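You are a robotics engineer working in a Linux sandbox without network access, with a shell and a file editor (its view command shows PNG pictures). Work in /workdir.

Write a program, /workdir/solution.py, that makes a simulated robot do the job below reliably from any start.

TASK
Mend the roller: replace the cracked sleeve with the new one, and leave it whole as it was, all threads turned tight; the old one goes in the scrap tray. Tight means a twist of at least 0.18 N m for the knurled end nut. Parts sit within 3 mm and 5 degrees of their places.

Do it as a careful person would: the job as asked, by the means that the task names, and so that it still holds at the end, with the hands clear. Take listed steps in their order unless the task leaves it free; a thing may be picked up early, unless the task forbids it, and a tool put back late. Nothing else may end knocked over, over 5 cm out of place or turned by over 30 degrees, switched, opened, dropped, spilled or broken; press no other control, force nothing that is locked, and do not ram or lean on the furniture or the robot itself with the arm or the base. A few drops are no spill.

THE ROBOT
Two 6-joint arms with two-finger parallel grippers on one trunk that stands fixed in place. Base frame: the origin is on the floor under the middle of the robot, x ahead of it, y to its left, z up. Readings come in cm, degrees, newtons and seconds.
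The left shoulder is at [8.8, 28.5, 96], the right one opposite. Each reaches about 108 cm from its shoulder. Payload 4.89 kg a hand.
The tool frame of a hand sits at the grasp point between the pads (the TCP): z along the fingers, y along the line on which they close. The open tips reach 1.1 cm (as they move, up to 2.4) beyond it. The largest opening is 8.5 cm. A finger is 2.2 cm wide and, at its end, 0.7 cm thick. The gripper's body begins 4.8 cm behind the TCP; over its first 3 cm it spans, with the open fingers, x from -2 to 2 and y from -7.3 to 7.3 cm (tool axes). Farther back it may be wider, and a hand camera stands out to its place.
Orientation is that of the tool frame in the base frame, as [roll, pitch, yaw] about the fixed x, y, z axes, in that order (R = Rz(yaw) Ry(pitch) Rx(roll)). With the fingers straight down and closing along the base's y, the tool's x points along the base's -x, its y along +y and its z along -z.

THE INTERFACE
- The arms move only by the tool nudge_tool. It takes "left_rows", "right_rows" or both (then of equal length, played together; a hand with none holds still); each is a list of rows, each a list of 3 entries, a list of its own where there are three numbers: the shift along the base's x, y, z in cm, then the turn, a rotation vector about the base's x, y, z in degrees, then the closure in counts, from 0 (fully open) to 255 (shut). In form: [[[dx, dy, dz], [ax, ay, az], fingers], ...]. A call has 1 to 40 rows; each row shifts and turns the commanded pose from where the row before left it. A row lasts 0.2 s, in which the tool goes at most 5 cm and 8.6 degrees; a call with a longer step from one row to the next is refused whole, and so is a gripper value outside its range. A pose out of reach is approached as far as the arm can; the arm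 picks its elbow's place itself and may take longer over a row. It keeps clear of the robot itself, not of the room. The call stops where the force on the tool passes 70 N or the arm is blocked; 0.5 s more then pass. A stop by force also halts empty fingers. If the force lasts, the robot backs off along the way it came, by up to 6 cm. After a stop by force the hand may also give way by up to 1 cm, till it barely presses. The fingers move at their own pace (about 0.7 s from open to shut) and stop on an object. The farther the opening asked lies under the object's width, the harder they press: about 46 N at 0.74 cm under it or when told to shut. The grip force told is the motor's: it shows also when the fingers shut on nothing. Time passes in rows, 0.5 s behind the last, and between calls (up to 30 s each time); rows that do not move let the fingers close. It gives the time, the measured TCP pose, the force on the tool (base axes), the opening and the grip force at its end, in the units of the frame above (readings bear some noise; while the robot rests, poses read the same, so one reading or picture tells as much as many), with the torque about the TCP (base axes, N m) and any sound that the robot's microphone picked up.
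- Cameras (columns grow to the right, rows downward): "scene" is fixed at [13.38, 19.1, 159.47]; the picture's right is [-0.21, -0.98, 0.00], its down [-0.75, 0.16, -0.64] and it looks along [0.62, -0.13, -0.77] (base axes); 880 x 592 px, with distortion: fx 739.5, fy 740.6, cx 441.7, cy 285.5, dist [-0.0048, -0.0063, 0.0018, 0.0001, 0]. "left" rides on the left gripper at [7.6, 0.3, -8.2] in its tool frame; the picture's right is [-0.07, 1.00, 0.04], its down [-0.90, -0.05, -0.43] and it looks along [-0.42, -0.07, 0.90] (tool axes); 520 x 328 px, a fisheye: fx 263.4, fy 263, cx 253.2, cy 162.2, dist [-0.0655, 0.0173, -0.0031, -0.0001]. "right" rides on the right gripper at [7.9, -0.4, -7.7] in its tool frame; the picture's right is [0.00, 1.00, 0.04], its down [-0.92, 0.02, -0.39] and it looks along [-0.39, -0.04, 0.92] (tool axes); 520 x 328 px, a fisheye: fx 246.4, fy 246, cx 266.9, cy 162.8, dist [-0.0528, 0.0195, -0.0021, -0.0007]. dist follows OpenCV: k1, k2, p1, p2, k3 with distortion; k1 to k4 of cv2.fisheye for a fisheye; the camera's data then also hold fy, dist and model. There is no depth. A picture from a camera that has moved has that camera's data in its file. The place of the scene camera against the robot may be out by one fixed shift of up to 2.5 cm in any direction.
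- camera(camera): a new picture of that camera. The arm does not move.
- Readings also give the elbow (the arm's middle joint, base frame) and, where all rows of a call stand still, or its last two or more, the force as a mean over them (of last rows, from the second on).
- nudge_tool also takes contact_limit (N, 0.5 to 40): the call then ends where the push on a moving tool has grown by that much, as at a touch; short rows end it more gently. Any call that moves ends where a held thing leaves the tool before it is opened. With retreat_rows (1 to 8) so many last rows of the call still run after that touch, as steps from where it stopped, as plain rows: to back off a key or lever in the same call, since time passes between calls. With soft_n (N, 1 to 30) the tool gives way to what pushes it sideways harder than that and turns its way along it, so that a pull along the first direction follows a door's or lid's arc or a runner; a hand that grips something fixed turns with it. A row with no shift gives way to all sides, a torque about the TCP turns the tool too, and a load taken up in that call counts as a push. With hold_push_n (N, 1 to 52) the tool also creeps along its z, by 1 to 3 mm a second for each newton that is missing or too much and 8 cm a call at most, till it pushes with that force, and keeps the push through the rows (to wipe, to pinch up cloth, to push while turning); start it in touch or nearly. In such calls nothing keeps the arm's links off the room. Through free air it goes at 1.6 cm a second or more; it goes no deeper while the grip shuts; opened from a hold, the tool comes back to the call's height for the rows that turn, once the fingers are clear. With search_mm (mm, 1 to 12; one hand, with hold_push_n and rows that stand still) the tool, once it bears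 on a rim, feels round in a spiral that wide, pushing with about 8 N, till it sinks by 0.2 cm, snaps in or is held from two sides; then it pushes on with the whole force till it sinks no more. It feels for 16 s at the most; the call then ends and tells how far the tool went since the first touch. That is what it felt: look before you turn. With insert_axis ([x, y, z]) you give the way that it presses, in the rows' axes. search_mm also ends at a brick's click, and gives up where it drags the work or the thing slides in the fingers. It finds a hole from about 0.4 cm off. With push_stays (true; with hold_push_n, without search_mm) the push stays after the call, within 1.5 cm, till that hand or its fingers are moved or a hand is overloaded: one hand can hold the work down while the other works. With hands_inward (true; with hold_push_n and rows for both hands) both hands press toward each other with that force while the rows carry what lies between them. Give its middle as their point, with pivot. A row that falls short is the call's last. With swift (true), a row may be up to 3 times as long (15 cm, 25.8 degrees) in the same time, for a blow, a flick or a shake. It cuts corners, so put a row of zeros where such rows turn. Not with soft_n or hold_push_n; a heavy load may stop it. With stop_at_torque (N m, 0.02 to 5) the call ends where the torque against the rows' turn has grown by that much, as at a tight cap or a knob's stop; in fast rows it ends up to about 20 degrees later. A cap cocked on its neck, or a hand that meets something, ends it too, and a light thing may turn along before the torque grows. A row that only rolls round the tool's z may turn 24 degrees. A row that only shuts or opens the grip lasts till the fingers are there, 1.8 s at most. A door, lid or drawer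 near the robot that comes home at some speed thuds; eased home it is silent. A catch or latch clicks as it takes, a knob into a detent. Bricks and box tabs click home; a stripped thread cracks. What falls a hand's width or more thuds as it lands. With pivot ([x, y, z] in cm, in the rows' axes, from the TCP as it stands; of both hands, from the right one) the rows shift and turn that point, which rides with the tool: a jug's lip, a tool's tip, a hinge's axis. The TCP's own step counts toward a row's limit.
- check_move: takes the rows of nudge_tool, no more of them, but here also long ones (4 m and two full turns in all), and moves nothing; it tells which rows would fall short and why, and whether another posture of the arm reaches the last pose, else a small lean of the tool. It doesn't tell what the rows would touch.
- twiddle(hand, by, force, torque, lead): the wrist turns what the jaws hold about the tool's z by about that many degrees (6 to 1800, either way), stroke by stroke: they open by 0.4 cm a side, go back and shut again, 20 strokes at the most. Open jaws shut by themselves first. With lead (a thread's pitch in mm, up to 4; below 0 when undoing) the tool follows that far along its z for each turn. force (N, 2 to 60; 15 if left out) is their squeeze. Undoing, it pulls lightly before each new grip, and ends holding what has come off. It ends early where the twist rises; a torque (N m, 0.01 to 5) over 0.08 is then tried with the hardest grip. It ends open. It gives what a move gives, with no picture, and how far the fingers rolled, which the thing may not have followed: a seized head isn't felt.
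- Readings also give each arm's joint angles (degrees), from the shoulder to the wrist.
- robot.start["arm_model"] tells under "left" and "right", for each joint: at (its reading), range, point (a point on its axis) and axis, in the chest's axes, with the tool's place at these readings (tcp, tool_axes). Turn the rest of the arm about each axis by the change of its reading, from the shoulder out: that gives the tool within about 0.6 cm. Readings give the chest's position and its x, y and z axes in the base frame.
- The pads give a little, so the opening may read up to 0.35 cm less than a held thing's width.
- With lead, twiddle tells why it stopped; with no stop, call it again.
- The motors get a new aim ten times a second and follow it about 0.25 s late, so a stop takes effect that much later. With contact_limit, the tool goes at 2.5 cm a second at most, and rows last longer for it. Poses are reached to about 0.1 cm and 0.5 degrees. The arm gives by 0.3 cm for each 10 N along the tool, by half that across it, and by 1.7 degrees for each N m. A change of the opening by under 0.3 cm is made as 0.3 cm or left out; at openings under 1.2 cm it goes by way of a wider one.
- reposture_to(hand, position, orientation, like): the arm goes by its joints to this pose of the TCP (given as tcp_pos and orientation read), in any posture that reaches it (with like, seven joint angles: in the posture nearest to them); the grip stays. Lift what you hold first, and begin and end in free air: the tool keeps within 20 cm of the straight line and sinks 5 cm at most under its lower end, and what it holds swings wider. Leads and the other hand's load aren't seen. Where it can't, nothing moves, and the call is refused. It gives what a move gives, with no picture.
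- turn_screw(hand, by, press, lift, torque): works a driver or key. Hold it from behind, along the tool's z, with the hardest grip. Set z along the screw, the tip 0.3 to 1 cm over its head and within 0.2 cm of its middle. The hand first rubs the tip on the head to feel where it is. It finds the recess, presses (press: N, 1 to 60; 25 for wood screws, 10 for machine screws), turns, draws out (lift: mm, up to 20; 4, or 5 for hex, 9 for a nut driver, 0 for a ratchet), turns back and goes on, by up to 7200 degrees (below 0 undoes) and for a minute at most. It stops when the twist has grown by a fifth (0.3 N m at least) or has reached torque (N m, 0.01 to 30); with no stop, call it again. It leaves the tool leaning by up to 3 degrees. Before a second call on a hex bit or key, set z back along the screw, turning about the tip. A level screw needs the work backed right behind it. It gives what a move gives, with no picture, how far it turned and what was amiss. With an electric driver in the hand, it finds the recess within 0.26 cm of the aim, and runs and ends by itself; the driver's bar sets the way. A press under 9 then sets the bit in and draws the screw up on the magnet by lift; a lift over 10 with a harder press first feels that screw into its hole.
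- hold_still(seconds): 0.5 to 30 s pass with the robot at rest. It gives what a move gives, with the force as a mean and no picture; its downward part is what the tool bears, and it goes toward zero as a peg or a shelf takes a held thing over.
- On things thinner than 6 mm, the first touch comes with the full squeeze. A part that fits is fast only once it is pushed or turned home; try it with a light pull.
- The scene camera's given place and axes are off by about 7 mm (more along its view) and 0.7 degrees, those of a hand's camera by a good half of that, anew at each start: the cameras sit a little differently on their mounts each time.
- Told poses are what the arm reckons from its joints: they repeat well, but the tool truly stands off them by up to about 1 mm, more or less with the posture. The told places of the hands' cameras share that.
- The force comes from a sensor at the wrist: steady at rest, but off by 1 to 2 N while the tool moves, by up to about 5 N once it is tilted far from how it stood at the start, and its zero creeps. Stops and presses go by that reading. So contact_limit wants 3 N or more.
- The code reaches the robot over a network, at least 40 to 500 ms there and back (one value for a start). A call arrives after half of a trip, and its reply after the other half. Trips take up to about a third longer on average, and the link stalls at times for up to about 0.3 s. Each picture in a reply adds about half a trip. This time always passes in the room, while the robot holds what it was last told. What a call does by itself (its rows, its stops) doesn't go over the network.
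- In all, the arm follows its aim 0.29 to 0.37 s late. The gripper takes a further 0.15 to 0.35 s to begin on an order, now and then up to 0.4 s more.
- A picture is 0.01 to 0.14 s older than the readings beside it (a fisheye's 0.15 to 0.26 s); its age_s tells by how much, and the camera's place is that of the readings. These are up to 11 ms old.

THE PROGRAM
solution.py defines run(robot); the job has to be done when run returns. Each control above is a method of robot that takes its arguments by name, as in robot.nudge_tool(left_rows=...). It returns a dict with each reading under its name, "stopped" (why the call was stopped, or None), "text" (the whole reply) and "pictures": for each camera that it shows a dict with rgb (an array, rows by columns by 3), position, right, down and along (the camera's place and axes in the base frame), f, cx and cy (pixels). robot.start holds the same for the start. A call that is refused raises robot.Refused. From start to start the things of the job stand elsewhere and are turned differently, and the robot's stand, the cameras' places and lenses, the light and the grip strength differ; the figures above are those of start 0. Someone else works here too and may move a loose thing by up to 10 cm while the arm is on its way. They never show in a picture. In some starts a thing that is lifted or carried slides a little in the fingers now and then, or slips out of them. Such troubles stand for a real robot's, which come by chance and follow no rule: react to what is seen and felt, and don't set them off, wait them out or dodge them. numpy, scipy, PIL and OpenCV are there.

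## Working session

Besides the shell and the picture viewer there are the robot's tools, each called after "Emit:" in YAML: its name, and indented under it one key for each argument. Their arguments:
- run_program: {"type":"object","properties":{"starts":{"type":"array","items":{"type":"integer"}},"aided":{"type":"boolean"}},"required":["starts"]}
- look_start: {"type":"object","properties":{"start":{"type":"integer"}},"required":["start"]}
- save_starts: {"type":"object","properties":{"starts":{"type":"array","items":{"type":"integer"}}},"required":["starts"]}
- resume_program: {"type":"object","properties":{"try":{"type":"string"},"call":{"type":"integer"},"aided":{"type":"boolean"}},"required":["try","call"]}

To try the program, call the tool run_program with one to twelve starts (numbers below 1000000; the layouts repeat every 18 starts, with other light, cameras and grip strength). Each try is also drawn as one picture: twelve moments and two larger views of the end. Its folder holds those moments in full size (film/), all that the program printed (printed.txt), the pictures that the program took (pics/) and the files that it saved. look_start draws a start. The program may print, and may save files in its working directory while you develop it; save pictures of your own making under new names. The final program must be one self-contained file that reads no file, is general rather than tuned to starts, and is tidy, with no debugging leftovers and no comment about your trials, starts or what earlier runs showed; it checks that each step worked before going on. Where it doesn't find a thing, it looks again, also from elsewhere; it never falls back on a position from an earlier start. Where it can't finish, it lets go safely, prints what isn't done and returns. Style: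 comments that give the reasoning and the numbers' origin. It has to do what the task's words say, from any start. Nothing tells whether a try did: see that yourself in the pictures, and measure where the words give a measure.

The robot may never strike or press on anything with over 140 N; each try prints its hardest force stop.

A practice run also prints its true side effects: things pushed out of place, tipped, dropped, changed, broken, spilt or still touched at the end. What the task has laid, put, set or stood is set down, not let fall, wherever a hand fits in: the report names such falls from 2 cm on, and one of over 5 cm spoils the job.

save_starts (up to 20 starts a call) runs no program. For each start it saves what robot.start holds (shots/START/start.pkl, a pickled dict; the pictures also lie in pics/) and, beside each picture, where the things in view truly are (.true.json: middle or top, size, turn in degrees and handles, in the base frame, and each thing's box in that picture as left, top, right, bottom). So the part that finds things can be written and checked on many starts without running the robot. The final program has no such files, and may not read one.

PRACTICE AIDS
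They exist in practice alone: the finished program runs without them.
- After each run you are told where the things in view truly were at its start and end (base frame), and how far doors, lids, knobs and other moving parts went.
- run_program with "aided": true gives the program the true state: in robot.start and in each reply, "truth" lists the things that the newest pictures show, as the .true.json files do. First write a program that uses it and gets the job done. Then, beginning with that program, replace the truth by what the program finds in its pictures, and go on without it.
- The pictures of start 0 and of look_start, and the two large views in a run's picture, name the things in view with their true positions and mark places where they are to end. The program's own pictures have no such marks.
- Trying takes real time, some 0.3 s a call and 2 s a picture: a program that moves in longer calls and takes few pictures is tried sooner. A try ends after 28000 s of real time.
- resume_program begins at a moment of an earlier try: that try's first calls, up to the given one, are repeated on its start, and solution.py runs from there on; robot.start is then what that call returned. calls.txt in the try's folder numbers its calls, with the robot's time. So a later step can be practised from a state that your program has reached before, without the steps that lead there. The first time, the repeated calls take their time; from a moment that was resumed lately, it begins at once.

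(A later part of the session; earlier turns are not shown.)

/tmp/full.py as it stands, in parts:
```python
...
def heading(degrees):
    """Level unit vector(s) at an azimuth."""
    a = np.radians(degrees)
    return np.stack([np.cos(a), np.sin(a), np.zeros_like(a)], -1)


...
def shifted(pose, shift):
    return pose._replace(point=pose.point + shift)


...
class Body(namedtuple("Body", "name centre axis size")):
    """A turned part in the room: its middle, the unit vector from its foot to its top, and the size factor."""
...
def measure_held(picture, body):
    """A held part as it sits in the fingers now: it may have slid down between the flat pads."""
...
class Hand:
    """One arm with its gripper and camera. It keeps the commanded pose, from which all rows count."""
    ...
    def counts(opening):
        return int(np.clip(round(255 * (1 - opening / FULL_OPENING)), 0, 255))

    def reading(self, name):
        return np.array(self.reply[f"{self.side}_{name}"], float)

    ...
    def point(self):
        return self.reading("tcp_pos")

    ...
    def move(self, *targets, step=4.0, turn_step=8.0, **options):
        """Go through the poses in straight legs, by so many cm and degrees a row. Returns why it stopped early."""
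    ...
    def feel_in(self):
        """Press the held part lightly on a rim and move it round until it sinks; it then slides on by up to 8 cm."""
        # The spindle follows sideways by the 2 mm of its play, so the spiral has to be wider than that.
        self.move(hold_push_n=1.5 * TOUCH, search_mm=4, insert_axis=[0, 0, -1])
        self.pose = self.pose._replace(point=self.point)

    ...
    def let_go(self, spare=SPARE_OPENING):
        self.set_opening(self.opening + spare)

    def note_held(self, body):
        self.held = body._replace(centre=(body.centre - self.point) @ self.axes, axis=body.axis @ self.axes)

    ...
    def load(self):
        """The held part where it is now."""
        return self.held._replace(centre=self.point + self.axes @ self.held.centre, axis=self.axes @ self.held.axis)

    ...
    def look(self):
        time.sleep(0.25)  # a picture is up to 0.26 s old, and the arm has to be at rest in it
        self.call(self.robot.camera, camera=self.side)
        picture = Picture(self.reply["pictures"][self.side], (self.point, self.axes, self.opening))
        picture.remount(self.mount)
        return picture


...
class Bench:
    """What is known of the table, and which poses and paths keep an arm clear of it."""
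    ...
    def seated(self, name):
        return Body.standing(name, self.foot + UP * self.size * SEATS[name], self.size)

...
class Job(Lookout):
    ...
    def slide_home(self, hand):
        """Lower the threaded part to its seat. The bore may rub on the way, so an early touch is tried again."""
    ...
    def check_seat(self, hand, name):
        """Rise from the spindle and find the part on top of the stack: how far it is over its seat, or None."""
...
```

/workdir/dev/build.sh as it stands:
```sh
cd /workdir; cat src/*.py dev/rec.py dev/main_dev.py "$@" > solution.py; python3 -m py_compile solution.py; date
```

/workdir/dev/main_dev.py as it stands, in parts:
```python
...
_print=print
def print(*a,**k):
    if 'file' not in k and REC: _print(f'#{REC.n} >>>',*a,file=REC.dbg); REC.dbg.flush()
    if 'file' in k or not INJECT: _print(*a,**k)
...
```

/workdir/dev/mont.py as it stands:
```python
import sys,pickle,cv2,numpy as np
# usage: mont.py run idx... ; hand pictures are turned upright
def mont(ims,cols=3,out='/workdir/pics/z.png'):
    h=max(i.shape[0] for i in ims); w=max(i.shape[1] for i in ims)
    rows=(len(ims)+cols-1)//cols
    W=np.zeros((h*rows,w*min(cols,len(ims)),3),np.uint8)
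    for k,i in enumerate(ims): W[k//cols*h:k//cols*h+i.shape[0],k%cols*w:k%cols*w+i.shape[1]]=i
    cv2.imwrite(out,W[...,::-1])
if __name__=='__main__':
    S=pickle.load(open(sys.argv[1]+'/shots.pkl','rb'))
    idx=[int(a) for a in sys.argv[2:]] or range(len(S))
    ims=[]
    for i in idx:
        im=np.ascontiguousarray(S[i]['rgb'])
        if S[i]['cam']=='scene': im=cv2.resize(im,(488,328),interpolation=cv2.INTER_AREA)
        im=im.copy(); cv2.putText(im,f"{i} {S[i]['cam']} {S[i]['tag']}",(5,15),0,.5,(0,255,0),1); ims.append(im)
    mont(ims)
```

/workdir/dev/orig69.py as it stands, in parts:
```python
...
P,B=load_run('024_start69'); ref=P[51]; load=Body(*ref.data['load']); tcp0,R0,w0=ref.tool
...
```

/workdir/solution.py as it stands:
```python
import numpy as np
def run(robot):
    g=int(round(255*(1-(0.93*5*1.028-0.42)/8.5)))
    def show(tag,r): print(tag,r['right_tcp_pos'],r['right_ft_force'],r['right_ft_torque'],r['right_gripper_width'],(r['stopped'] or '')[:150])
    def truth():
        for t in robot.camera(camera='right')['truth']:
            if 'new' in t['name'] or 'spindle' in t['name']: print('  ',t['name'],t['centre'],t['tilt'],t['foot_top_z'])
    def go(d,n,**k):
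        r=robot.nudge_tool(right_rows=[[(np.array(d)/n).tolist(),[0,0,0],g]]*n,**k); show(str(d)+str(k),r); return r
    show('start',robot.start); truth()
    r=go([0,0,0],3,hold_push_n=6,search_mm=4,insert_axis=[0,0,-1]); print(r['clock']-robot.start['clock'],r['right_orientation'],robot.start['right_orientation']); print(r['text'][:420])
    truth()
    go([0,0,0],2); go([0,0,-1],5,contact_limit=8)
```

```bash
cd /workdir && cat dev/orig69.py; cat dev/rec.py; ls runs | tail -20; ls shots | head -30; sed -n 138,160p runs/023_start69/calls.txt | cut -c1-260; diff -r dev/src_v1 src
```

```text
from lib import *
P,B=load_run('024_start69'); ref=P[51]; load=Body(*ref.data['load']); tcp0,R0,w0=ref.tool
camR=ref.told_axes@R0; camp=(ref.told_position-tcp0)@R0; held=load._replace(centre=(load.centre-tcp0)@R0,axis=load.axis@R0)
def pic(n,w=w0):
    d=json.load(open(f'../runs/023_start69/pics/{n:03d}_right.json')); d['rgb']=cv2.imread(f'../runs/023_start69/pics/{n:03d}_right.png')[...,::-1].copy()
    p=Picture(d); R=p.told_axes.T@camR; p.tool=(p.told_position-R@camp,R,w); p.remount(B['mounts']['right'])
    p.load=held._replace(centre=p.tool[0]+R@held.centre,axis=R@held.axis); return p
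N=sorted(int(f.split('/')[-1][:3]) for f in glob.glob('../runs/023_start69/pics/*_right.png'))
roller=roller_bodies(B['foot'],B['size'],[]); tipz=B['foot'][2]+22.6*B['size']


# ---- development only: records pictures and calls
import pickle as _pk
np.set_printoptions(precision=2, suppress=True, linewidth=170)
class Rec:
    def __init__(s, robot):
        s._r=robot; s.start=robot.start; s.Refused=robot.Refused; s.shots=[]; s.truth={}; s.tag=''; s.log=open('log.txt','w'); s._t(robot.start); s.last=dict(robot.start); s.n=0
    def _t(s,rep):
        s.fresh=[]
        for x in rep.get('truth') or []: s.truth[x['name']]=x; s.fresh.append(x['name'])
    def __getattr__(s,name):
        f=getattr(s._r,name)
        def call(**k):
            rep=f(**k); s._t(rep); s.last.update(rep); l=s.last; s.n+=1
            if name=='camera':
                c=k['camera']; pic=dict(rep['pictures'][c]); pic.update(tag=s.tag,cam=c,truth=dict(s.truth),fresh=s.fresh,clock=l['clock'],call=s.n)
                if c!='scene': pic.update(tcp=np.array(l[c+'_tcp_pos']),Rt=Rotation.from_euler('xyz',l[c+'_orientation'],degrees=True).as_matrix(),width=l[c+'_gripper_width'])
                s.shots.append(pic); print(s.n,l['clock'],'camera',c,'shot',len(s.shots)-1,file=s.log)
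            else:
                h=k.get('hand') or ('left' if 'left_rows' in k else 'right'); rows=k.get(h+'_rows',[])
                o={a:b for a,b in k.items() if 'rows' not in a and a!='hand'}
                print(s.n,l['clock'],name[:5],h[0],len(rows),np.sum([r[0] for r in rows],0),o or '',l[h+'_tcp_pos'],l[h+'_orientation'],'F',l[h+'_ft_force'],'T',l[h+'_ft_torque'],'w',l[h+'_gripper_width'],l[h+'_grasp_force'],(rep['stopped'] or '')[:110],file=s.log)
            s.log.flush()
            return rep
        return call
    def save(s): _pk.dump(s.shots,open('shots.pkl','wb')); _pk.dump(s.start,open('start.pkl','wb'))
022_start56
022_start57
022_start58
022_start59
023_start60
023_start61
023_start62
023_start63
023_start64
023_start65
023_start66
023_start67
023_start68
023_start69
023_start70
023_start71
024_start69
025_start69
026_start69
027_start69
0
1
10
11
12
13
14
15
16
17
18
19
2
20
21
22
23
24
25
26
27
28
29
3
30
31
32
33
34
35
138 324.4 s nudge_tool
139 326.5 s nudge_tool
140 327.8 s nudge_tool
141 334.5 s nudge_tool
142 334.9 s camera
143 336.9 s nudge_tool
144 340.0 s nudge_tool
145 340.3 s camera
146 341.5 s nudge_tool
147 342.4 s nudge_tool
148 344.1 s nudge_tool
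149 344.4 s camera
150 345.4 s nudge_tool
151 346.3 s nudge_tool
152 347.9 s nudge_tool
153 348.2 s camera
154 349.2 s nudge_tool
155 350.2 s nudge_tool
156 351.9 s nudge_tool
157 352.3 s camera
158 353.3 s nudge_tool
159 354.2 s nudge_tool
160 356.0 s nudge_tool
diff -r dev/src_v1/40_outline.py src/40_outline.py
201,202c201,202
<         def gaps(trial):
<             now = build(trial)
---
>         def gaps(numbers):
>             now = build(numbers)
205c205
<                                   + ([extra(trial)] if extra else []))
---
>                                   + ([extra(numbers)] if extra else []))
diff -r dev/src_v1/47_measure.py src/47_measure.py
35a36,43
> def best_height(picture, body, low, high, others=()):
>     """The body, raised by between low and high, where most of its outline lies on edges."""
>     # Near the camera the outline changes its shape as it moves, so it is drawn anew every 0.4 cm.
>     shifts = np.linspace(-0.2, 0.2, 11)[:, None] * UP
>     found = [best_shift([picture], body.moved(rise * UP), shifts, others) for rise in np.arange(low, high, 0.4)]
>     return max(found, key=lambda scored: scored[0])[1]
> 
> 
81,82c89
<     _, near = max((best_shift([picture], body.moved(rise * UP), np.arange(-0.2, 0.8, 0.05)[:, None] * UP, below)
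<                    for rise in np.arange(below[1].highest - seated.lowest)), key=lambda found: found[0])
---
>     near = best_height(picture, body, 0, below[1].highest - seated.lowest + 0.4, below)
85c92,93
<     return body if fit.support > LEAST_SUPPORT and colour_share([picture], body) > LEAST_COLOUR else None
---
>     # With only its height open, less of the outline will do: the bright flange shows few edges of its own.
>     return body if fit.support > 0.45 and colour_share([picture], body) > LEAST_COLOUR else None
90c98
<     _, near = best_shift([picture], body, np.arange(-0.5, min(body.length, 3.0), 0.04)[:, None] * -UP)
---
>     near = best_height(picture, body, -min(body.length, 4.0), 0.6)  # after 4 cm even the sleeve has left them
diff -r dev/src_v1/50_hand.py src/50_hand.py
124a125,130
>     def feel_in(self):
>         """Press the held part lightly on a rim and move it round until it sinks; it then slides on by up to 8 cm."""
>         # The spindle follows sideways by the 2 mm of its play, so the spiral has to be wider than that.
>         self.move(hold_push_n=1.5 * TOUCH, search_mm=4, insert_axis=[0, 0, -1])
>         self.pose = self.pose._replace(point=self.point)
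> 
diff -r dev/src_v1/70_job.py src/70_job.py
361a362,363
>             if 0.7 < tip[2] - hand.load.lowest < depth:  # over the tip, but caught on the shoulder
>                 hand.feel_in()
```

```bash
cd /workdir/dev && cat lib.py | head -40 && cat > mk_resume69.py <<'EOF'
exec(open('orig69.py').read())
import pickle, base64
st=pickle.load(open('../runs/024_start69/start.pkl','rb'))
data=dict(arm_model=st['arm_model'],B={k:(v.tolist() if isinstance(v,np.ndarray) else v) for k,v in B.items() if k not in('mounts','last_seen')},mount=B['mounts']['right'].tolist(),held=(held.name,held.centre.tolist(),held.axis.tolist(),float(held.size)))
data['B']['size']=float(data['B']['size'])
print(held, B.keys())
open('resume69.py','w').write('''
import json
D=json.loads(%r)
np.set_printoptions(precision=2,suppress=True)
def run(robot):
    robot.start['arm_model']=D['arm_model']
    job=Job(robot); b=job.bench=Bench(np.array(D['B']['foot']),D['B']['size'])
    for k in ('fixed','tray_rim','free_places','tray','table_edges','lane'): setattr(b,k,np.array(D['B'][k]))
    b.stack=[]; h=job.hands[0]; h.mount=np.array(D['mount']); h.calibrated=True
    n,c,a,s=D['held']; h.held=Body(n,np.array(c),np.array(a),s); h.closure=h.counts(0.93*5*s-0.42)
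    def show(tag):
        t=[x for x in robot.camera(camera='right')['truth'] if 'new' in x['name']]
        print(tag,h.reply['clock'],h.point,h.reading('orientation'),h.reading('ft_force'),h.opening,h.reading('grasp_force'),(h.reply['stopped'] or '')[:200],h.held and h.load.centre,t and (t[0]['centre'],t[0]['tilt']),h.pose)
    h.note_held(measure_held(h.look(),h.load)); show('start'); print('depth',b.tip_z-h.load.lowest)
    h.feel_in(); show('felt'); print('depth',b.tip_z-h.load.lowest)
    job.slide_home(h); show('home'); h.let_go(); b.stack.append(n); print(job.check_seat(h,n)); show('end'); print(b.seated(n))
'''%json.dumps(data))
EOF
python3 mk_resume69.py && cd .. && cat src/*.py dev/resume69.py > solution.py && python3 -m py_compile solution.py
```

```text
import glob,json,pickle,time
exec(''.join(open(f).read() for f in sorted(glob.glob('/workdir/src/*.py'))))
from mont import mont
_pi=Picture.__init__
def _pi2(s,data,tool=None): s.data=data; _pi(s,data,tool)
Picture.__init__=_pi2
np.set_printoptions(precision=2, suppress=True, linewidth=170)
def load_start(i):
    s=pickle.load(open(f'/workdir/shots/{i}/start.pkl','rb')); T={}
    for c in ['scene','left','right']:
        for t in json.load(open(f'/workdir/shots/{i}/pics/000_{c}.true.json'))['things']: T.setdefault(t['name'],t)
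    return s,T
def load_shots(run):
    S=pickle.load(open(f'/workdir/runs/{run}/shots.pkl','rb'))
    return [Picture(d,(d['tcp'],d['Rt'],d['width']) if d['cam']!='scene' else None) for d in S]
def overlay(pic,bodies,others=(),centre=None,half=(60,60),zoom=4,flip=True):
    c=pic.project(bodies[-1].centre if centre is None else centre); o=np.round(c-half)
    M=np.array([[zoom,0,-o[0]*zoom],[0,zoom,-o[1]*zoom]],float)
    im=cv2.warpAffine(pic.rgb,M,(int(2*half[0]*zoom),int(2*half[1]*zoom)),flags=cv2.INTER_CUBIC)
    for k,b in enumerate(bodies):
        pts,_=visible_outline(pic,b,[*bodies[:k],*bodies[k+1:],*others])
        for q in (pic.project(pts)-o)*zoom: cv2.circle(im,tuple(np.round(q).astype(int)),1,(0,255,0),-1)
    return np.ascontiguousarray(im[::-1,::-1]) if flip and pic.fisheye else im
FULL=['old sleeve','flange','collar','handle','nut']
def true_roller(i):
    s,T=load_start(i%18); z0=T['new sleeve']['foot_top_z'][0]
    zs=[z0,T['cracked sleeve']['foot_top_z'][0]]+[T[n]['foot_top_z'][1] for n in ('cracked sleeve','end flange','brass collar','roller handle','knurled end nut','new sleeve')]
    return np.polyfit([0,6.6,14.6,15.9,16.8,21.3,23,8],zs,1)
TN={'nut':'knurled end nut','handle':'roller handle','collar':'brass collar','flange':'end flange','old sleeve':'cracked sleeve','new sleeve':'new sleeve'}
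def debug(*a): pass
def load_run(run):
    P=load_shots(run); B=pickle.load(open(f'/workdir/runs/{run}/bench.pkl','rb'))
    for p in P:
        if p.data['cam']!='scene': p.remount(B['mounts'][p.data['cam']])
    return P,B
def note(p,tag):
    for t,n,b in p.data.get('notes',[]):
        if t==tag and b is not None: return Body(*b)
class FakeRobot:
    def __init__(s,start): s.start=start
Body(name='new sleeve', centre=array([ 1.71, -0.  ,  2.54]), axis=array([-0.71,  0.  , -0.7 ]), size=np.float64(1.0281317655987658)) dict_keys(['foot', 'size', 'stack', 'last_seen', 'fixed', 'tray_rim', 'free_places', 'tray', 'table_edges', 'lane', 'mounts', 'main'])
```

Emit:
resume_program:
  try: "023_start69"
  call: 144
  aided: true

```text
start 69: the program ran to its end; ended at 366 s after 13 calls; force stops 0; side effects: none; picture: runs/028_start69/film.png
truly, at the start (base frame, cm): new sleeve middle [58.3, 20.7, 76.1], turned 32.0 degrees; end flange middle [63.0, -3.4, 87.7], turned -90.0 degrees; brass collar middle [63.0, -3.4, 88.9], turned -90.0 degrees; roller handle middle [63.0, -3.4, 91.6], turned -90.0 degrees; knurled end nut middle [63.0, -3.4, 94.8], turned -90.0 degrees; cracked sleeve middle [63.0, -3.4, 82.9], turned -90.0 degrees; scrap top [58.4, -34.2, 72.4], turned -93.0 degrees
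truly, at the end (base frame, cm): new sleeve middle [63.1, -3.3, 82.9], turned -72.0 degrees; end flange middle [64.8, -16.0, 72.7], turned -171.0 degrees; brass collar middle [78.1, -8.7, 72.5], turned -169.0 degrees; roller handle middle [72.0, -18.4, 74.3], turned -175.0 degrees; knurled end nut middle [70.9, -11.1, 72.9], turned 67.0 degrees; cracked sleeve middle [58.5, -34.5, 76.5], turned -176.0 degrees; scrap top [58.4, -34.2, 72.4], turned -93.0 degrees; roller spindle middle [63.1, -3.4, 83.9], turned -90.0 degrees; leaflet middle [98.8, 0.9, 85.5], turned -76.0 degrees; scrap tray middle [58.4, -34.2, 73.5], turned -93.0 degrees
start 340.0 [ 62.95  -2.74 100.87] [-179.8   45.1  113.2] [ 1.9 -1.3 -0.7] 4.84 32.0  [63.17 -3.29 97.87] ([63.2, -3.2, 97.9], 1) Pose(point=array([ 62.95,  -2.74, 100.87]), az=np.float64(-66.94166825423787), lean=np.float64(45.10026149343892))
depth 1.5580485559245858
felt 350.5 [63.01 -2.9  93.21] [-179.2   44.3  113.1] [ 1.5 -1.6 -2.6] 5.0 44.2  [63.19 -3.42 90.2 ] ([63.2, -3.3, 90.2], 0) Pose(point=array([63.01, -2.9 , 93.21]), az=np.float64(-67.45875082691165), lean=np.float64(44.30422172015122))
depth 9.263626544310469
home 355.8 [62.91 -2.91 85.95] [-179.6   44.2  112.9] [ 1.3 -1.1 -0.6] 5.0 44.8  [63.11 -3.42 82.94] ([63.1, -3.3, 82.9], 0) Pose(point=array([63.01, -2.9 , 85.95]), az=np.float64(-67.45875082691165), lean=np.float64(44.30422172015122))
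0.08432642528829604
end 365.3 [ 63.18  -4.15 100.37] [179.6  44.8 -82.1] [-3.   1.5  0.9] 7.92 0.0  None ([63.1, -3.3, 82.9], 0) Pose(point=array([ 63.13,  -4.06, 100.3 ]), az=np.float64(97.90535456741993), lean=np.float64(45.0))
Body(name='new sleeve', centre=array([63.04, -3.38, 82.96]), axis=array([0., 0., 1.]), size=1.0281317655987658)
```

```bash
cd /workdir && cat > dev/inject_catch.py <<'EOF'

def INJECT(job):
    import sys
    low=Hand.lower; feel=Hand.feel_in; done=set(); rng=np.random.default_rng(1)
    def lower(s,z,*a,**k):
        if sys._getframe(1).f_code.co_name=='put_on' and s.held.name!='nut' and s.held.name not in done:
            done.add(s.held.name)
            if low(s,z+1.5,*a,**k): return True
            s.move(shifted(s.pose,0.3*heading(rng.uniform(0,360)+s.point[0]*100)),step=0.1)
        return low(s,z,*a,**k)
    def feel_in(s):
        z=s.point; t=s.reply['clock']; n=s.held.name; feel(s)
        _print('feel_in',n,s.point-z,round(s.reply['clock']-t,1),s.reading('ft_force'),s.opening,s.reading('grasp_force'),s.reply['text'][:170].replace('\n',' '))
    Hand.lower=lower; Hand.feel_in=feel_in
EOF
bash dev/build.sh dev/inject_catch.py
```

```text
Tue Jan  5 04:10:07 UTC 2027
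```

Emit:
run_program:
  starts: [1,4,8,15]
  aided: true

```text
start 1: the program ran to its end; ended at 568 s after 276 calls; force stops 0; side effects: none; picture: runs/029_start1/film.png
truly, at the start (base frame, cm): new sleeve middle [52.3, -1.5, 76.8], turned -96.0 degrees; end flange middle [71.9, 5.0, 87.5], turned 0.0 degrees; brass collar middle [71.9, 5.0, 88.6], turned 0.0 degrees; roller handle middle [71.9, 5.0, 91.1], turned 0.0 degrees; knurled end nut middle [71.9, 5.0, 94.1], turned 0.0 degrees; cracked sleeve middle [71.9, 5.0, 83.1], turned 0.0 degrees; scrap top [99.3, 4.0, 73.4], turned 6.0 degrees
truly, at the end (base frame, cm): new sleeve middle [71.9, 5.1, 83.1], turned -104.0 degrees; end flange middle [71.9, 5.1, 87.5], turned -1.0 degrees; brass collar middle [71.9, 5.0, 88.6], turned 13.0 degrees; roller handle middle [71.9, 5.0, 91.1], turned 11.0 degrees; knurled end nut middle [71.9, 5.0, 94.1], turned -68.0 degrees; cracked sleeve middle [100.1, 4.1, 77.2], turned 71.0 degrees; scrap top [99.3, 4.1, 73.4], turned 6.0 degrees

start 4: the program ran to its end; ended at 823 s after 329 calls; force stops 0; side effects: none; picture: runs/029_start4/film.png
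truly, at the start (base frame, cm): new sleeve middle [57.0, 20.2, 77.1], turned -56.0 degrees; end flange middle [65.9, 9.2, 87.9], turned -41.0 degrees; brass collar middle [65.9, 9.2, 89.0], turned -41.0 degrees; roller handle middle [65.9, 9.2, 91.6], turned -41.0 degrees; knurled end nut middle [65.9, 9.2, 94.6], turned -41.0 degrees; cracked sleeve middle [65.9, 9.2, 83.5], turned -41.0 degrees; scrap top [87.2, -13.9, 73.6], turned -50.0 degrees; leaflet middle [83.1, 28.8, 86.3], turned -52.0 degrees; roller spindle middle [65.9, 9.2, 84.4], turned -41.0 degrees
truly, at the end (base frame, cm): new sleeve middle [65.9, 9.2, 83.4], turned -122.0 degrees; end flange middle [65.9, 9.3, 87.9], turned -3.0 degrees; brass collar middle [65.9, 9.2, 89.0], turned 116.0 degrees; roller handle middle [65.9, 9.3, 91.6], turned 146.0 degrees; knurled end nut middle [65.9, 9.2, 94.6], turned 26.0 degrees; cracked sleeve middle [87.7, -14.0, 77.5], turned -134.0 degrees; scrap top [87.3, -13.9, 73.6], turned -50.0 degrees

start 8: the program ran to its end; ended at 695 s after 281 calls; force stops 0; side effects: none; picture: runs/029_start8/film.png
truly, at the start (base frame, cm): new sleeve middle [68.8, 22.6, 76.3], turned -75.0 degrees; end flange middle [79.5, 14.1, 86.7], turned -47.0 degrees; brass collar middle [79.5, 14.1, 87.8], turned -47.0 degrees; roller handle middle [79.5, 14.1, 90.3], turned -47.0 degrees; knurled end nut middle [79.5, 14.1, 93.2], turned -47.0 degrees; cracked sleeve middle [79.5, 14.1, 82.4], turned -47.0 degrees; scrap top [97.1, -6.6, 73.0], turned -62.0 degrees
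truly, at the end (base frame, cm): new sleeve middle [79.4, 14.1, 82.4], turned -100.0 degrees; end flange middle [79.5, 14.1, 86.7], turned -32.0 degrees; brass collar middle [79.5, 14.1, 87.8], turned -51.0 degrees; roller handle middle [79.5, 14.1, 90.3], turned -34.0 degrees; knurled end nut middle [79.5, 14.1, 93.2], turned 111.0 degrees; cracked sleeve middle [95.5, -6.9, 76.7], turned 67.0 degrees; scrap top [97.1, -6.6, 73.0], turned -62.0 degrees

start 15: the program ran to its end; ended at 643 s after 274 calls; force stops 0; side effects: none; picture: runs/029_start15/film.png
truly, at the start (base frame, cm): new sleeve middle [58.3, 20.7, 76.1], turned 32.0 degrees; end flange middle [63.0, -3.4, 87.7], turned -90.0 degrees; brass collar middle [63.0, -3.4, 88.9], turned -90.0 degrees; roller handle middle [63.0, -3.4, 91.6], turned -90.0 degrees; knurled end nut middle [63.0, -3.4, 94.8], turned -90.0 degrees; cracked sleeve middle [63.0, -3.4, 82.9], turned -90.0 degrees; scrap top [58.4, -34.2, 72.4], turned -93.0 degrees; roller spindle middle [63.0, -3.4, 83.9], turned -90.0 degrees; scrap tray middle [58.4, -34.2, 73.5], turned -93.0 degrees
truly, at the end (base frame, cm): new sleeve middle [63.1, -3.4, 82.9], turned -80.0 degrees; end flange middle [63.0, -3.4, 87.7], turned -119.0 degrees; brass collar middle [63.0, -3.4, 88.9], turned -81.0 degrees; roller handle middle [63.0, -3.4, 91.6], turned -122.0 degrees; knurled end nut middle [63.0, -3.4, 94.8], turned -73.0 degrees; cracked sleeve middle [58.4, -34.8, 76.5], turned -176.0 degrees; scrap top [58.4, -34.2, 72.4], turned -93.0 degrees
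```

```bash
cd /workdir; for r in runs/029*; do echo "== $r"; cut -c1-300 $r/printed.txt; grep ">>>" $r/dbg.txt; done
```

```text
== runs/029_start1
#262 >>> The nut is tightened to 0.46 N m.
#276 >>> The roller is mended.
== runs/029_start15
#260 >>> The nut is tightened to 0.50 N m.
#274 >>> The roller is mended.
== runs/029_start4
#195 >>> Trouble: the handle is not where it was.
#238 >>> Trouble: the nut left the fingers.
#315 >>> The nut is tightened to 0.44 N m.
#329 >>> The roller is mended.
== runs/029_start8
#267 >>> The nut is tightened to 0.42 N m.
#281 >>> The roller is mended.
```

```bash
cd /workdir && grep -n -B2 -A2 -E "nudge . (3|4) \[[- ]*0\.[0-9 ]+ +[- ]*0\.[0-9 ]+ +-?0\. +\]" runs/029_start15/log.txt | cut -c1-230 | head -40
```

```text
143-143 365.7 nudge r 5 [-0.16  0.   -2.29] {'contact_limit': 8.0} [62.72, -2.81, 102.78] [179.8, 45.4, 112.9] F [-0.2, 0.2, -2.0] T [0.03, 0.02, 0.01] w 4.88 40.4 
144-144 368.0 nudge r 7 [ 0.   0.  -1.3] {'contact_limit': 4.0} [62.71, -2.81, 101.42] [179.8, 45.4, 112.9] F [-0.2, -0.1, -2.0] T [0.06, 0.02, 0.02] w 4.88 40.0 
145:145 369.4 nudge r 3 [ 0.27 -0.13  0.  ]  [62.94, -2.87, 101.42] [179.8, 45.4, 112.9] F [-0.1, 0.0, -1.9] T [0.05, 0.06, -0.01] w 4.88 40.3 
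146-146 371.9 nudge r 8 [ 0.   0.  -1.5] {'contact_limit': 4.0} [62.98, -2.96, 99.96] [179.8, 45.4, 112.9] F [0.0, 0.2, -1.5] T [0.07, 0.07, -0.02] w 4.88 40.0 
147-147 378.5 nudge r 28 [  0.     0.   -13.65] {'contact_limit': 8.0} [62.9, -2.9, 86.17] [179.9, 45.3, 113.0] F [-0.4, 0.6, -1.7] T [0.08, 0.06, 0.01] w 5.08 56.7 
--
162-162 407.3 nudge r 6 [ 0.04 -0.04 -2.5 ] {'contact_limit': 8.0} [63.03, -3.8, 99.02] [179.9, 24.9, -112.0] F [-0.2, -0.9, -1.6] T [0.16, -0.09, 0.0] w 2.19 41.5 
163-163 409.6 nudge r 7 [ 0.   0.  -1.3] {'contact_limit': 4.0} [63.0, -3.8, 97.65] [179.9, 24.9, -112.0] F [0.1, -0.9, -1.6] T [0.2, -0.06, 0.03] w 2.19 41.4 
164:164 411.1 nudge r 3 [-0.29  0.09  0.  ]  [62.75, -3.75, 97.64] [179.9, 24.9, -112.0] F [0.3, -0.7, -1.9] T [0.18, -0.06, 0.03] w 2.19 41.2 
165-165 413.6 nudge r 8 [ 0.   0.  -1.5] {'contact_limit': 4.0} [62.75, -3.81, 96.14] [179.9, 24.9, -112.0] F [-0.1, -0.8, -1.5] T [0.17, -0.07, 0.01] w 2.19 42.0 
166-166 416.7 nudge r 11 [ 0.    0.   -5.38] {'contact_limit': 8.0} [62.74, -3.74, 90.81] [179.9, 24.9, -112.0] F [0.4, -0.7, -1.7] T [0.18, -0.05, 0.03] w 2.19 41.1 
--
181-181 446.0 nudge r 6 [ 0.06 -0.03 -2.5 ] {'contact_limit': 8.0} [63.2, -3.49, 98.33] [-179.8, -0.1, -81.9] F [-0.4, 0.1, -0.4] T [-0.01, -0.07, 0.01] w 1.96 33.3 
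182-182 448.3 nudge r 7 [ 0.   0.  -1.3] {'contact_limit': 4.0} [63.22, -3.49, 96.97] [-179.8, -0.1, -81.9] F [-0.9, -0.3, -0.3] T [0.09, -0.11, 0.01] w 1.96 33.7 
183:183 449.8 nudge r 3 [-0.08 -0.29  0.  ]  [63.11, -3.78, 96.99] [-179.8, -0.1, -81.9] F [0.0, -0.1, -1.1] T [0.07, 0.01, 0.0] w 1.96 33.6 
184-184 452.3 nudge r 8 [ 0.   0.  -1.5] {'contact_limit': 4.0} [63.13, -3.77, 95.51] [-179.8, -0.1, -81.9] F [-0.4, 0.1, -0.7] T [0.02, -0.03, 0.01] w 1.96 33.8 
185-185 455.0 nudge r 9 [ 0.    0.   -4.03] {'contact_limit': 8.0} [63.14, -3.75, 91.4] [-179.8, 0.0, -81.9] F [-1.1, 0.7, -0.4] T [0.07, -0.04, 0.01] w 1.96 33.8 
--
200-200 486.4 nudge r 6 [-0.   0.  -2.5] {'contact_limit': 8.0} [63.08, -3.38, 98.95] [-180.0, -0.1, -112.1] F [-0.1, -0.7, -0.7] T [0.09, -0.02, 0.01] w 2.52 40.7 
201-201 488.7 nudge r 7 [ 0.   0.  -1.3] {'contact_limit': 4.0} [63.02, -3.38, 97.52] [179.9, -0.1, -112.1] F [-0.7, -0.3, -0.6] T [0.05, -0.1, 0.0] w 2.52 41.0 
202:202 490.1 nudge r 3 [-0.29  0.09  0.  ]  [62.73, -3.25, 97.55] [-180.0, -0.1, -112.1] F [0.0, -0.8, -0.8] T [0.12, -0.07, 0.0] w 2.52 40.7 
203-203 492.7 nudge r 8 [ 0.   0.  -1.5] {'contact_limit': 4.0} [62.73, -3.33, 96.06] [179.9, -0.1, -112.1] F [-0.1, -0.5, -0.7] T [0.06, -0.08, 0.01] w 2.52 40.9 
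204-204 494.9 nudge r 7 [ 0.   0.  -3.1] {'contact_limit': 8.0} [62.69, -3.25, 92.99] [179.9, -0.1, -112.1] F [0.1, -0.4, -0.7] T [0.06, -0.06, 0.01] w 2.52 40.6 
```

```bash
cd /workdir && cat > dev/inject_catch.py <<'EOF'

def INJECT(job):
    import sys
    low=Hand.lower; feel=Hand.feel_in; done=set()
    def lower(s,z,*a,**k):
        if sys._getframe(1).f_code.co_name=='put_on' and s.held.name!='nut' and s.held.name not in done:
            done.add(s.held.name)
            low(s,z+1.1,*a,**k); return True
        return low(s,z,*a,**k)
    def feel_in(s):
        z=s.point; t=s.reply['clock']; n=s.held.name; feel(s)
        _print('feel_in',n,s.point-z,round(s.reply['clock']-t,1),s.reading('ft_force'),s.opening,s.reading('grasp_force'),s.reply['text'][:260].replace('\n',' '))
    Hand.lower=lower; Hand.feel_in=feel_in
EOF
bash dev/build.sh dev/inject_catch.py
```

```text
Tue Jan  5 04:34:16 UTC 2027
```

Emit:
run_program:
  starts: [1,8,15]
  aided: true

```text
start 1: the program ran to its end; ended at 614 s after 274 calls; force stops 0; side effects: none; picture: runs/030_start1/film.png
truly, at the start (base frame, cm): new sleeve middle [52.3, -1.5, 76.8], turned -96.0 degrees; end flange middle [71.9, 5.0, 87.5], turned 0.0 degrees; brass collar middle [71.9, 5.0, 88.6], turned 0.0 degrees; roller handle middle [71.9, 5.0, 91.1], turned 0.0 degrees; knurled end nut middle [71.9, 5.0, 94.1], turned 0.0 degrees; cracked sleeve middle [71.9, 5.0, 83.1], turned 0.0 degrees; scrap top [99.3, 4.0, 73.4], turned 6.0 degrees
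truly, at the end (base frame, cm): new sleeve middle [72.0, 5.1, 83.1], turned -103.0 degrees; end flange middle [72.0, 5.0, 87.5], turned 11.0 degrees; brass collar middle [72.0, 5.0, 88.6], turned 12.0 degrees; roller handle middle [72.0, 5.0, 91.1], turned 3.0 degrees; knurled end nut middle [71.9, 5.0, 94.1], turned -74.0 degrees; cracked sleeve middle [99.5, 4.1, 77.2], turned 72.0 degrees; scrap top [99.3, 4.0, 73.4], turned 6.0 degrees
feel_in new sleeve [-0.01  0.   -7.99] 13.2 [ 0.4 -1.3 -2.6] 4.6 30.1 clock: 333.9 left_tcp_pos: [37.97, 41.93, 119.96] left_orientation: [180.0, 0.0, -179.9] left_ft_force: [-0.9, -0.4, -0.1] left_mean force: [-1.02, -0.45, -0.02] left_ft_torque: [0.04, -0.14, 0.0] left_gripper_width: 8.52 left_grasp_force: 0.1 left_joint angle
feel_in flange [-0.37 -0.1  -6.62] 23.0 [ 0.7 -0.1  4. ] 2.04 19.1 clock: 386.9 left_tcp_pos: [37.96, 41.93, 119.97] left_orientation: [180.0, 0.0, -179.9] left_ft_force: [-0.6, -0.4, -0.1] left_mean force: [-0.78, -0.27, 0.01] left_ft_torque: [0.04, -0.1, 0.0] left_gripper_width: 8.52 left_grasp_force: 0.0 left_joint angles:
feel_in collar [-0.04  0.02 -5.04] 21.7 [-0.8 -0.3  6.7] 1.84 18.7 clock: 433.9 left_tcp_pos: [37.95, 41.93, 119.97] left_orientation: [180.0, 0.0, -179.9] left_ft_force: [-1.1, 0.2, -0.1] left_mean force: [-1.02, 0.41, -0.11] left_ft_torque: [-0.03, -0.17, 0.0] left_gripper_width: 8.52 left_grasp_force: 0.1 left_joint angles
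feel_in handle [ 0.   -0.01 -4.2 ] 20.9 [-0.2  0.1  4.8] 2.35 20.6 clock: 482.0 left_tcp_pos: [37.95, 41.93, 119.97] left_orientation: [180.0, 0.0, -179.9] left_ft_force: [-1.2, -0.3, 0.4] left_mean force: [-0.89, -0.36, 0.29] left_ft_torque: [0.03, -0.17, 0.0] left_gripper_width: 8.52 left_grasp_force: 0.1 left_joint angles:

start 8: the program ran to its end; ended at 802 s after 301 calls; force stops 0; side effects: none; picture: runs/030_start8/film.png
truly, at the start (base frame, cm): new sleeve middle [68.8, 22.6, 76.3], turned -75.0 degrees; end flange middle [79.5, 14.1, 86.7], turned -47.0 degrees; brass collar middle [79.5, 14.1, 87.8], turned -47.0 degrees; roller handle middle [79.5, 14.1, 90.3], turned -47.0 degrees; knurled end nut middle [79.5, 14.1, 93.2], turned -47.0 degrees; cracked sleeve middle [79.5, 14.1, 82.4], turned -47.0 degrees; scrap top [97.1, -6.6, 73.0], turned -62.0 degrees
truly, at the end (base frame, cm): new sleeve middle [79.5, 14.1, 82.4], turned -101.0 degrees; end flange middle [79.5, 14.1, 86.7], turned -37.0 degrees; brass collar middle [79.5, 14.1, 87.8], turned -85.0 degrees; roller handle middle [79.5, 14.1, 90.3], turned -37.0 degrees; knurled end nut middle [79.5, 14.1, 93.2], turned 108.0 degrees; cracked sleeve middle [95.5, -7.0, 76.7], turned 66.0 degrees; scrap top [97.1, -6.6, 73.0], turned -62.0 degrees
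feel_in new sleeve [ 0.   -0.01 -8.1 ] 14.1 [-2.   0.8 -1.3] 4.32 25.9 clock: 402.0 left_tcp_pos: [79.01, 14.27, 91.28] left_orientation: [-180.0, 45.0, 154.1] left_ft_force: [-2.0, 0.8, -1.3] left_mean force: [-1.85, 0.83, -1.23] left_ft_torque: [-0.08, -0.14, -0.05] left_gripper_width: 4.32 left_grasp_force: 25.9 left_joint ang
feel_in flange [ 0.05 -0.05 -6.3 ] 23.8 [-2.6  0.2  4.9] 2.01 35.6 clock: 462.7 left_tcp_pos: [79.26, 14.2, 89.25] left_orientation: [-179.9, 25.3, 140.1] left_ft_force: [-2.6, 0.2, 4.9] left_mean force: [-0.92, 0.44, 4.21] left_ft_torque: [-0.12, -0.01, -0.04] left_gripper_width: 2.01 left_grasp_force: 35.6 left_joint angles
feel_in collar [ 0.   -0.4  -5.14] 22.7 [0.8 0.9 5.8] 1.77 28.3 clock: 572.6 left_tcp_pos: [79.45, 13.62, 89.8] left_orientation: [179.8, -0.3, 137.9] left_ft_force: [0.8, 0.9, 5.8] left_mean force: [-0.18, -0.22, 4.89] left_ft_torque: [0.08, -0.06, -0.01] left_gripper_width: 1.77 left_grasp_force: 28.3 left_joint angles: 
feel_in handle [ 0.1   0.02 -4.35] 22.3 [ 0.8 -0.2  5.6] 2.31 35.5 clock: 629.3 left_tcp_pos: [79.35, 13.99, 91.15] left_orientation: [179.9, -0.1, 139.3] left_ft_force: [0.8, -0.2, 5.6] left_mean force: [0.5, -0.25, 4.9] left_ft_torque: [0.05, -0.02, 0.0] left_gripper_width: 2.31 left_grasp_force: 35.5 left_joint angles: [11

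start 15: the program ran to its end; ended at 691 s after 272 calls; force stops 0; side effects: none; picture: runs/030_start15/film.png
truly, at the start (base frame, cm): new sleeve middle [58.3, 20.7, 76.1], turned 32.0 degrees; end flange middle [63.0, -3.4, 87.7], turned -90.0 degrees; brass collar middle [63.0, -3.4, 88.9], turned -90.0 degrees; roller handle middle [63.0, -3.4, 91.6], turned -90.0 degrees; knurled end nut middle [63.0, -3.4, 94.8], turned -90.0 degrees; cracked sleeve middle [63.0, -3.4, 82.9], turned -90.0 degrees; scrap top [58.4, -34.2, 72.4], turned -93.0 degrees; roller spindle middle [63.0, -3.4, 83.9], turned -90.0 degrees; scrap tray middle [58.4, -34.2, 73.5], turned -93.0 degrees
truly, at the end (base frame, cm): new sleeve middle [63.1, -3.4, 82.9], turned -79.0 degrees; end flange middle [63.1, -3.4, 87.7], turned -136.0 degrees; brass collar middle [63.0, -3.4, 88.9], turned -93.0 degrees; roller handle middle [63.0, -3.4, 91.6], turned -121.0 degrees; knurled end nut middle [63.0, -3.4, 94.8], turned -76.0 degrees; cracked sleeve middle [58.3, -34.8, 76.5], turned -176.0 degrees; scrap top [58.4, -34.2, 72.4], turned -93.0 degrees
feel_in new sleeve [-0.04  0.02 -7.99] 13.6 [ 0.1  0.6 -1.7] 4.88 40.2 clock: 376.5 left_tcp_pos: [38.0, 41.99, 119.95] left_orientation: [-180.0, 0.0, 179.9] left_ft_force: [0.1, 0.2, 0.5] left_mean force: [0.22, 0.12, 0.33] left_ft_torque: [-0.02, 0.02, 0.01] left_gripper_width: 8.52 left_grasp_force: 0.0 left_joint angles: [-2
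feel_in flange [-0.3  -0.08 -7.28] 23.9 [ 0.5 -0.2  3.7] 2.16 40.5 clock: 435.2 left_tcp_pos: [37.99, 41.99, 119.95] left_orientation: [-180.0, 0.0, 179.9] left_ft_force: [0.6, 0.2, 0.2] left_mean force: [0.4, -0.05, -0.2] left_ft_torque: [-0.02, 0.07, 0.01] left_gripper_width: 8.52 left_grasp_force: 0.1 left_joint angles: [-
feel_in collar [-0.03  0.15 -5.71] 22.8 [-0.9 -0.1  6.6] 1.96 41.3 clock: 488.5 left_tcp_pos: [37.98, 41.98, 119.96] left_orientation: [-180.0, 0.0, 179.9] left_ft_force: [0.6, -0.5, -0.1] left_mean force: [0.57, -0.72, -0.15] left_ft_torque: [0.07, 0.09, -0.01] left_gripper_width: 8.52 left_grasp_force: 0.1 left_joint angles
feel_in handle [ 0.01  0.09 -4.6 ] 22.2 [-1.  -0.2  4.5] 2.52 40.9 clock: 543.9 left_tcp_pos: [37.98, 41.99, 119.95] left_orientation: [-180.0, 0.0, 179.9] left_ft_force: [0.0, -0.1, -0.3] left_mean force: [0.32, -0.26, -0.09] left_ft_torque: [0.02, 0.01, 0.0] left_gripper_width: 8.52 left_grasp_force: 0.0 left_joint angles:
```

```bash
cd /workdir && cat src/*.py > solution.py && python3 -m py_compile solution.py && awk 'length>120' solution.py | wc -l && grep -nE "truth|open\(|pickle|debug|TODO|trial|start [0-9]" solution.py; python3 -m pyflakes solution.py 2>/dev/null; cp solution.py dev/solution_v2_final.py; md5sum solution.py; wc -l solution.py
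```

```text
0
4292ccdfcd0d25435f55041cee859703  solution.py
1988 solution.py
```

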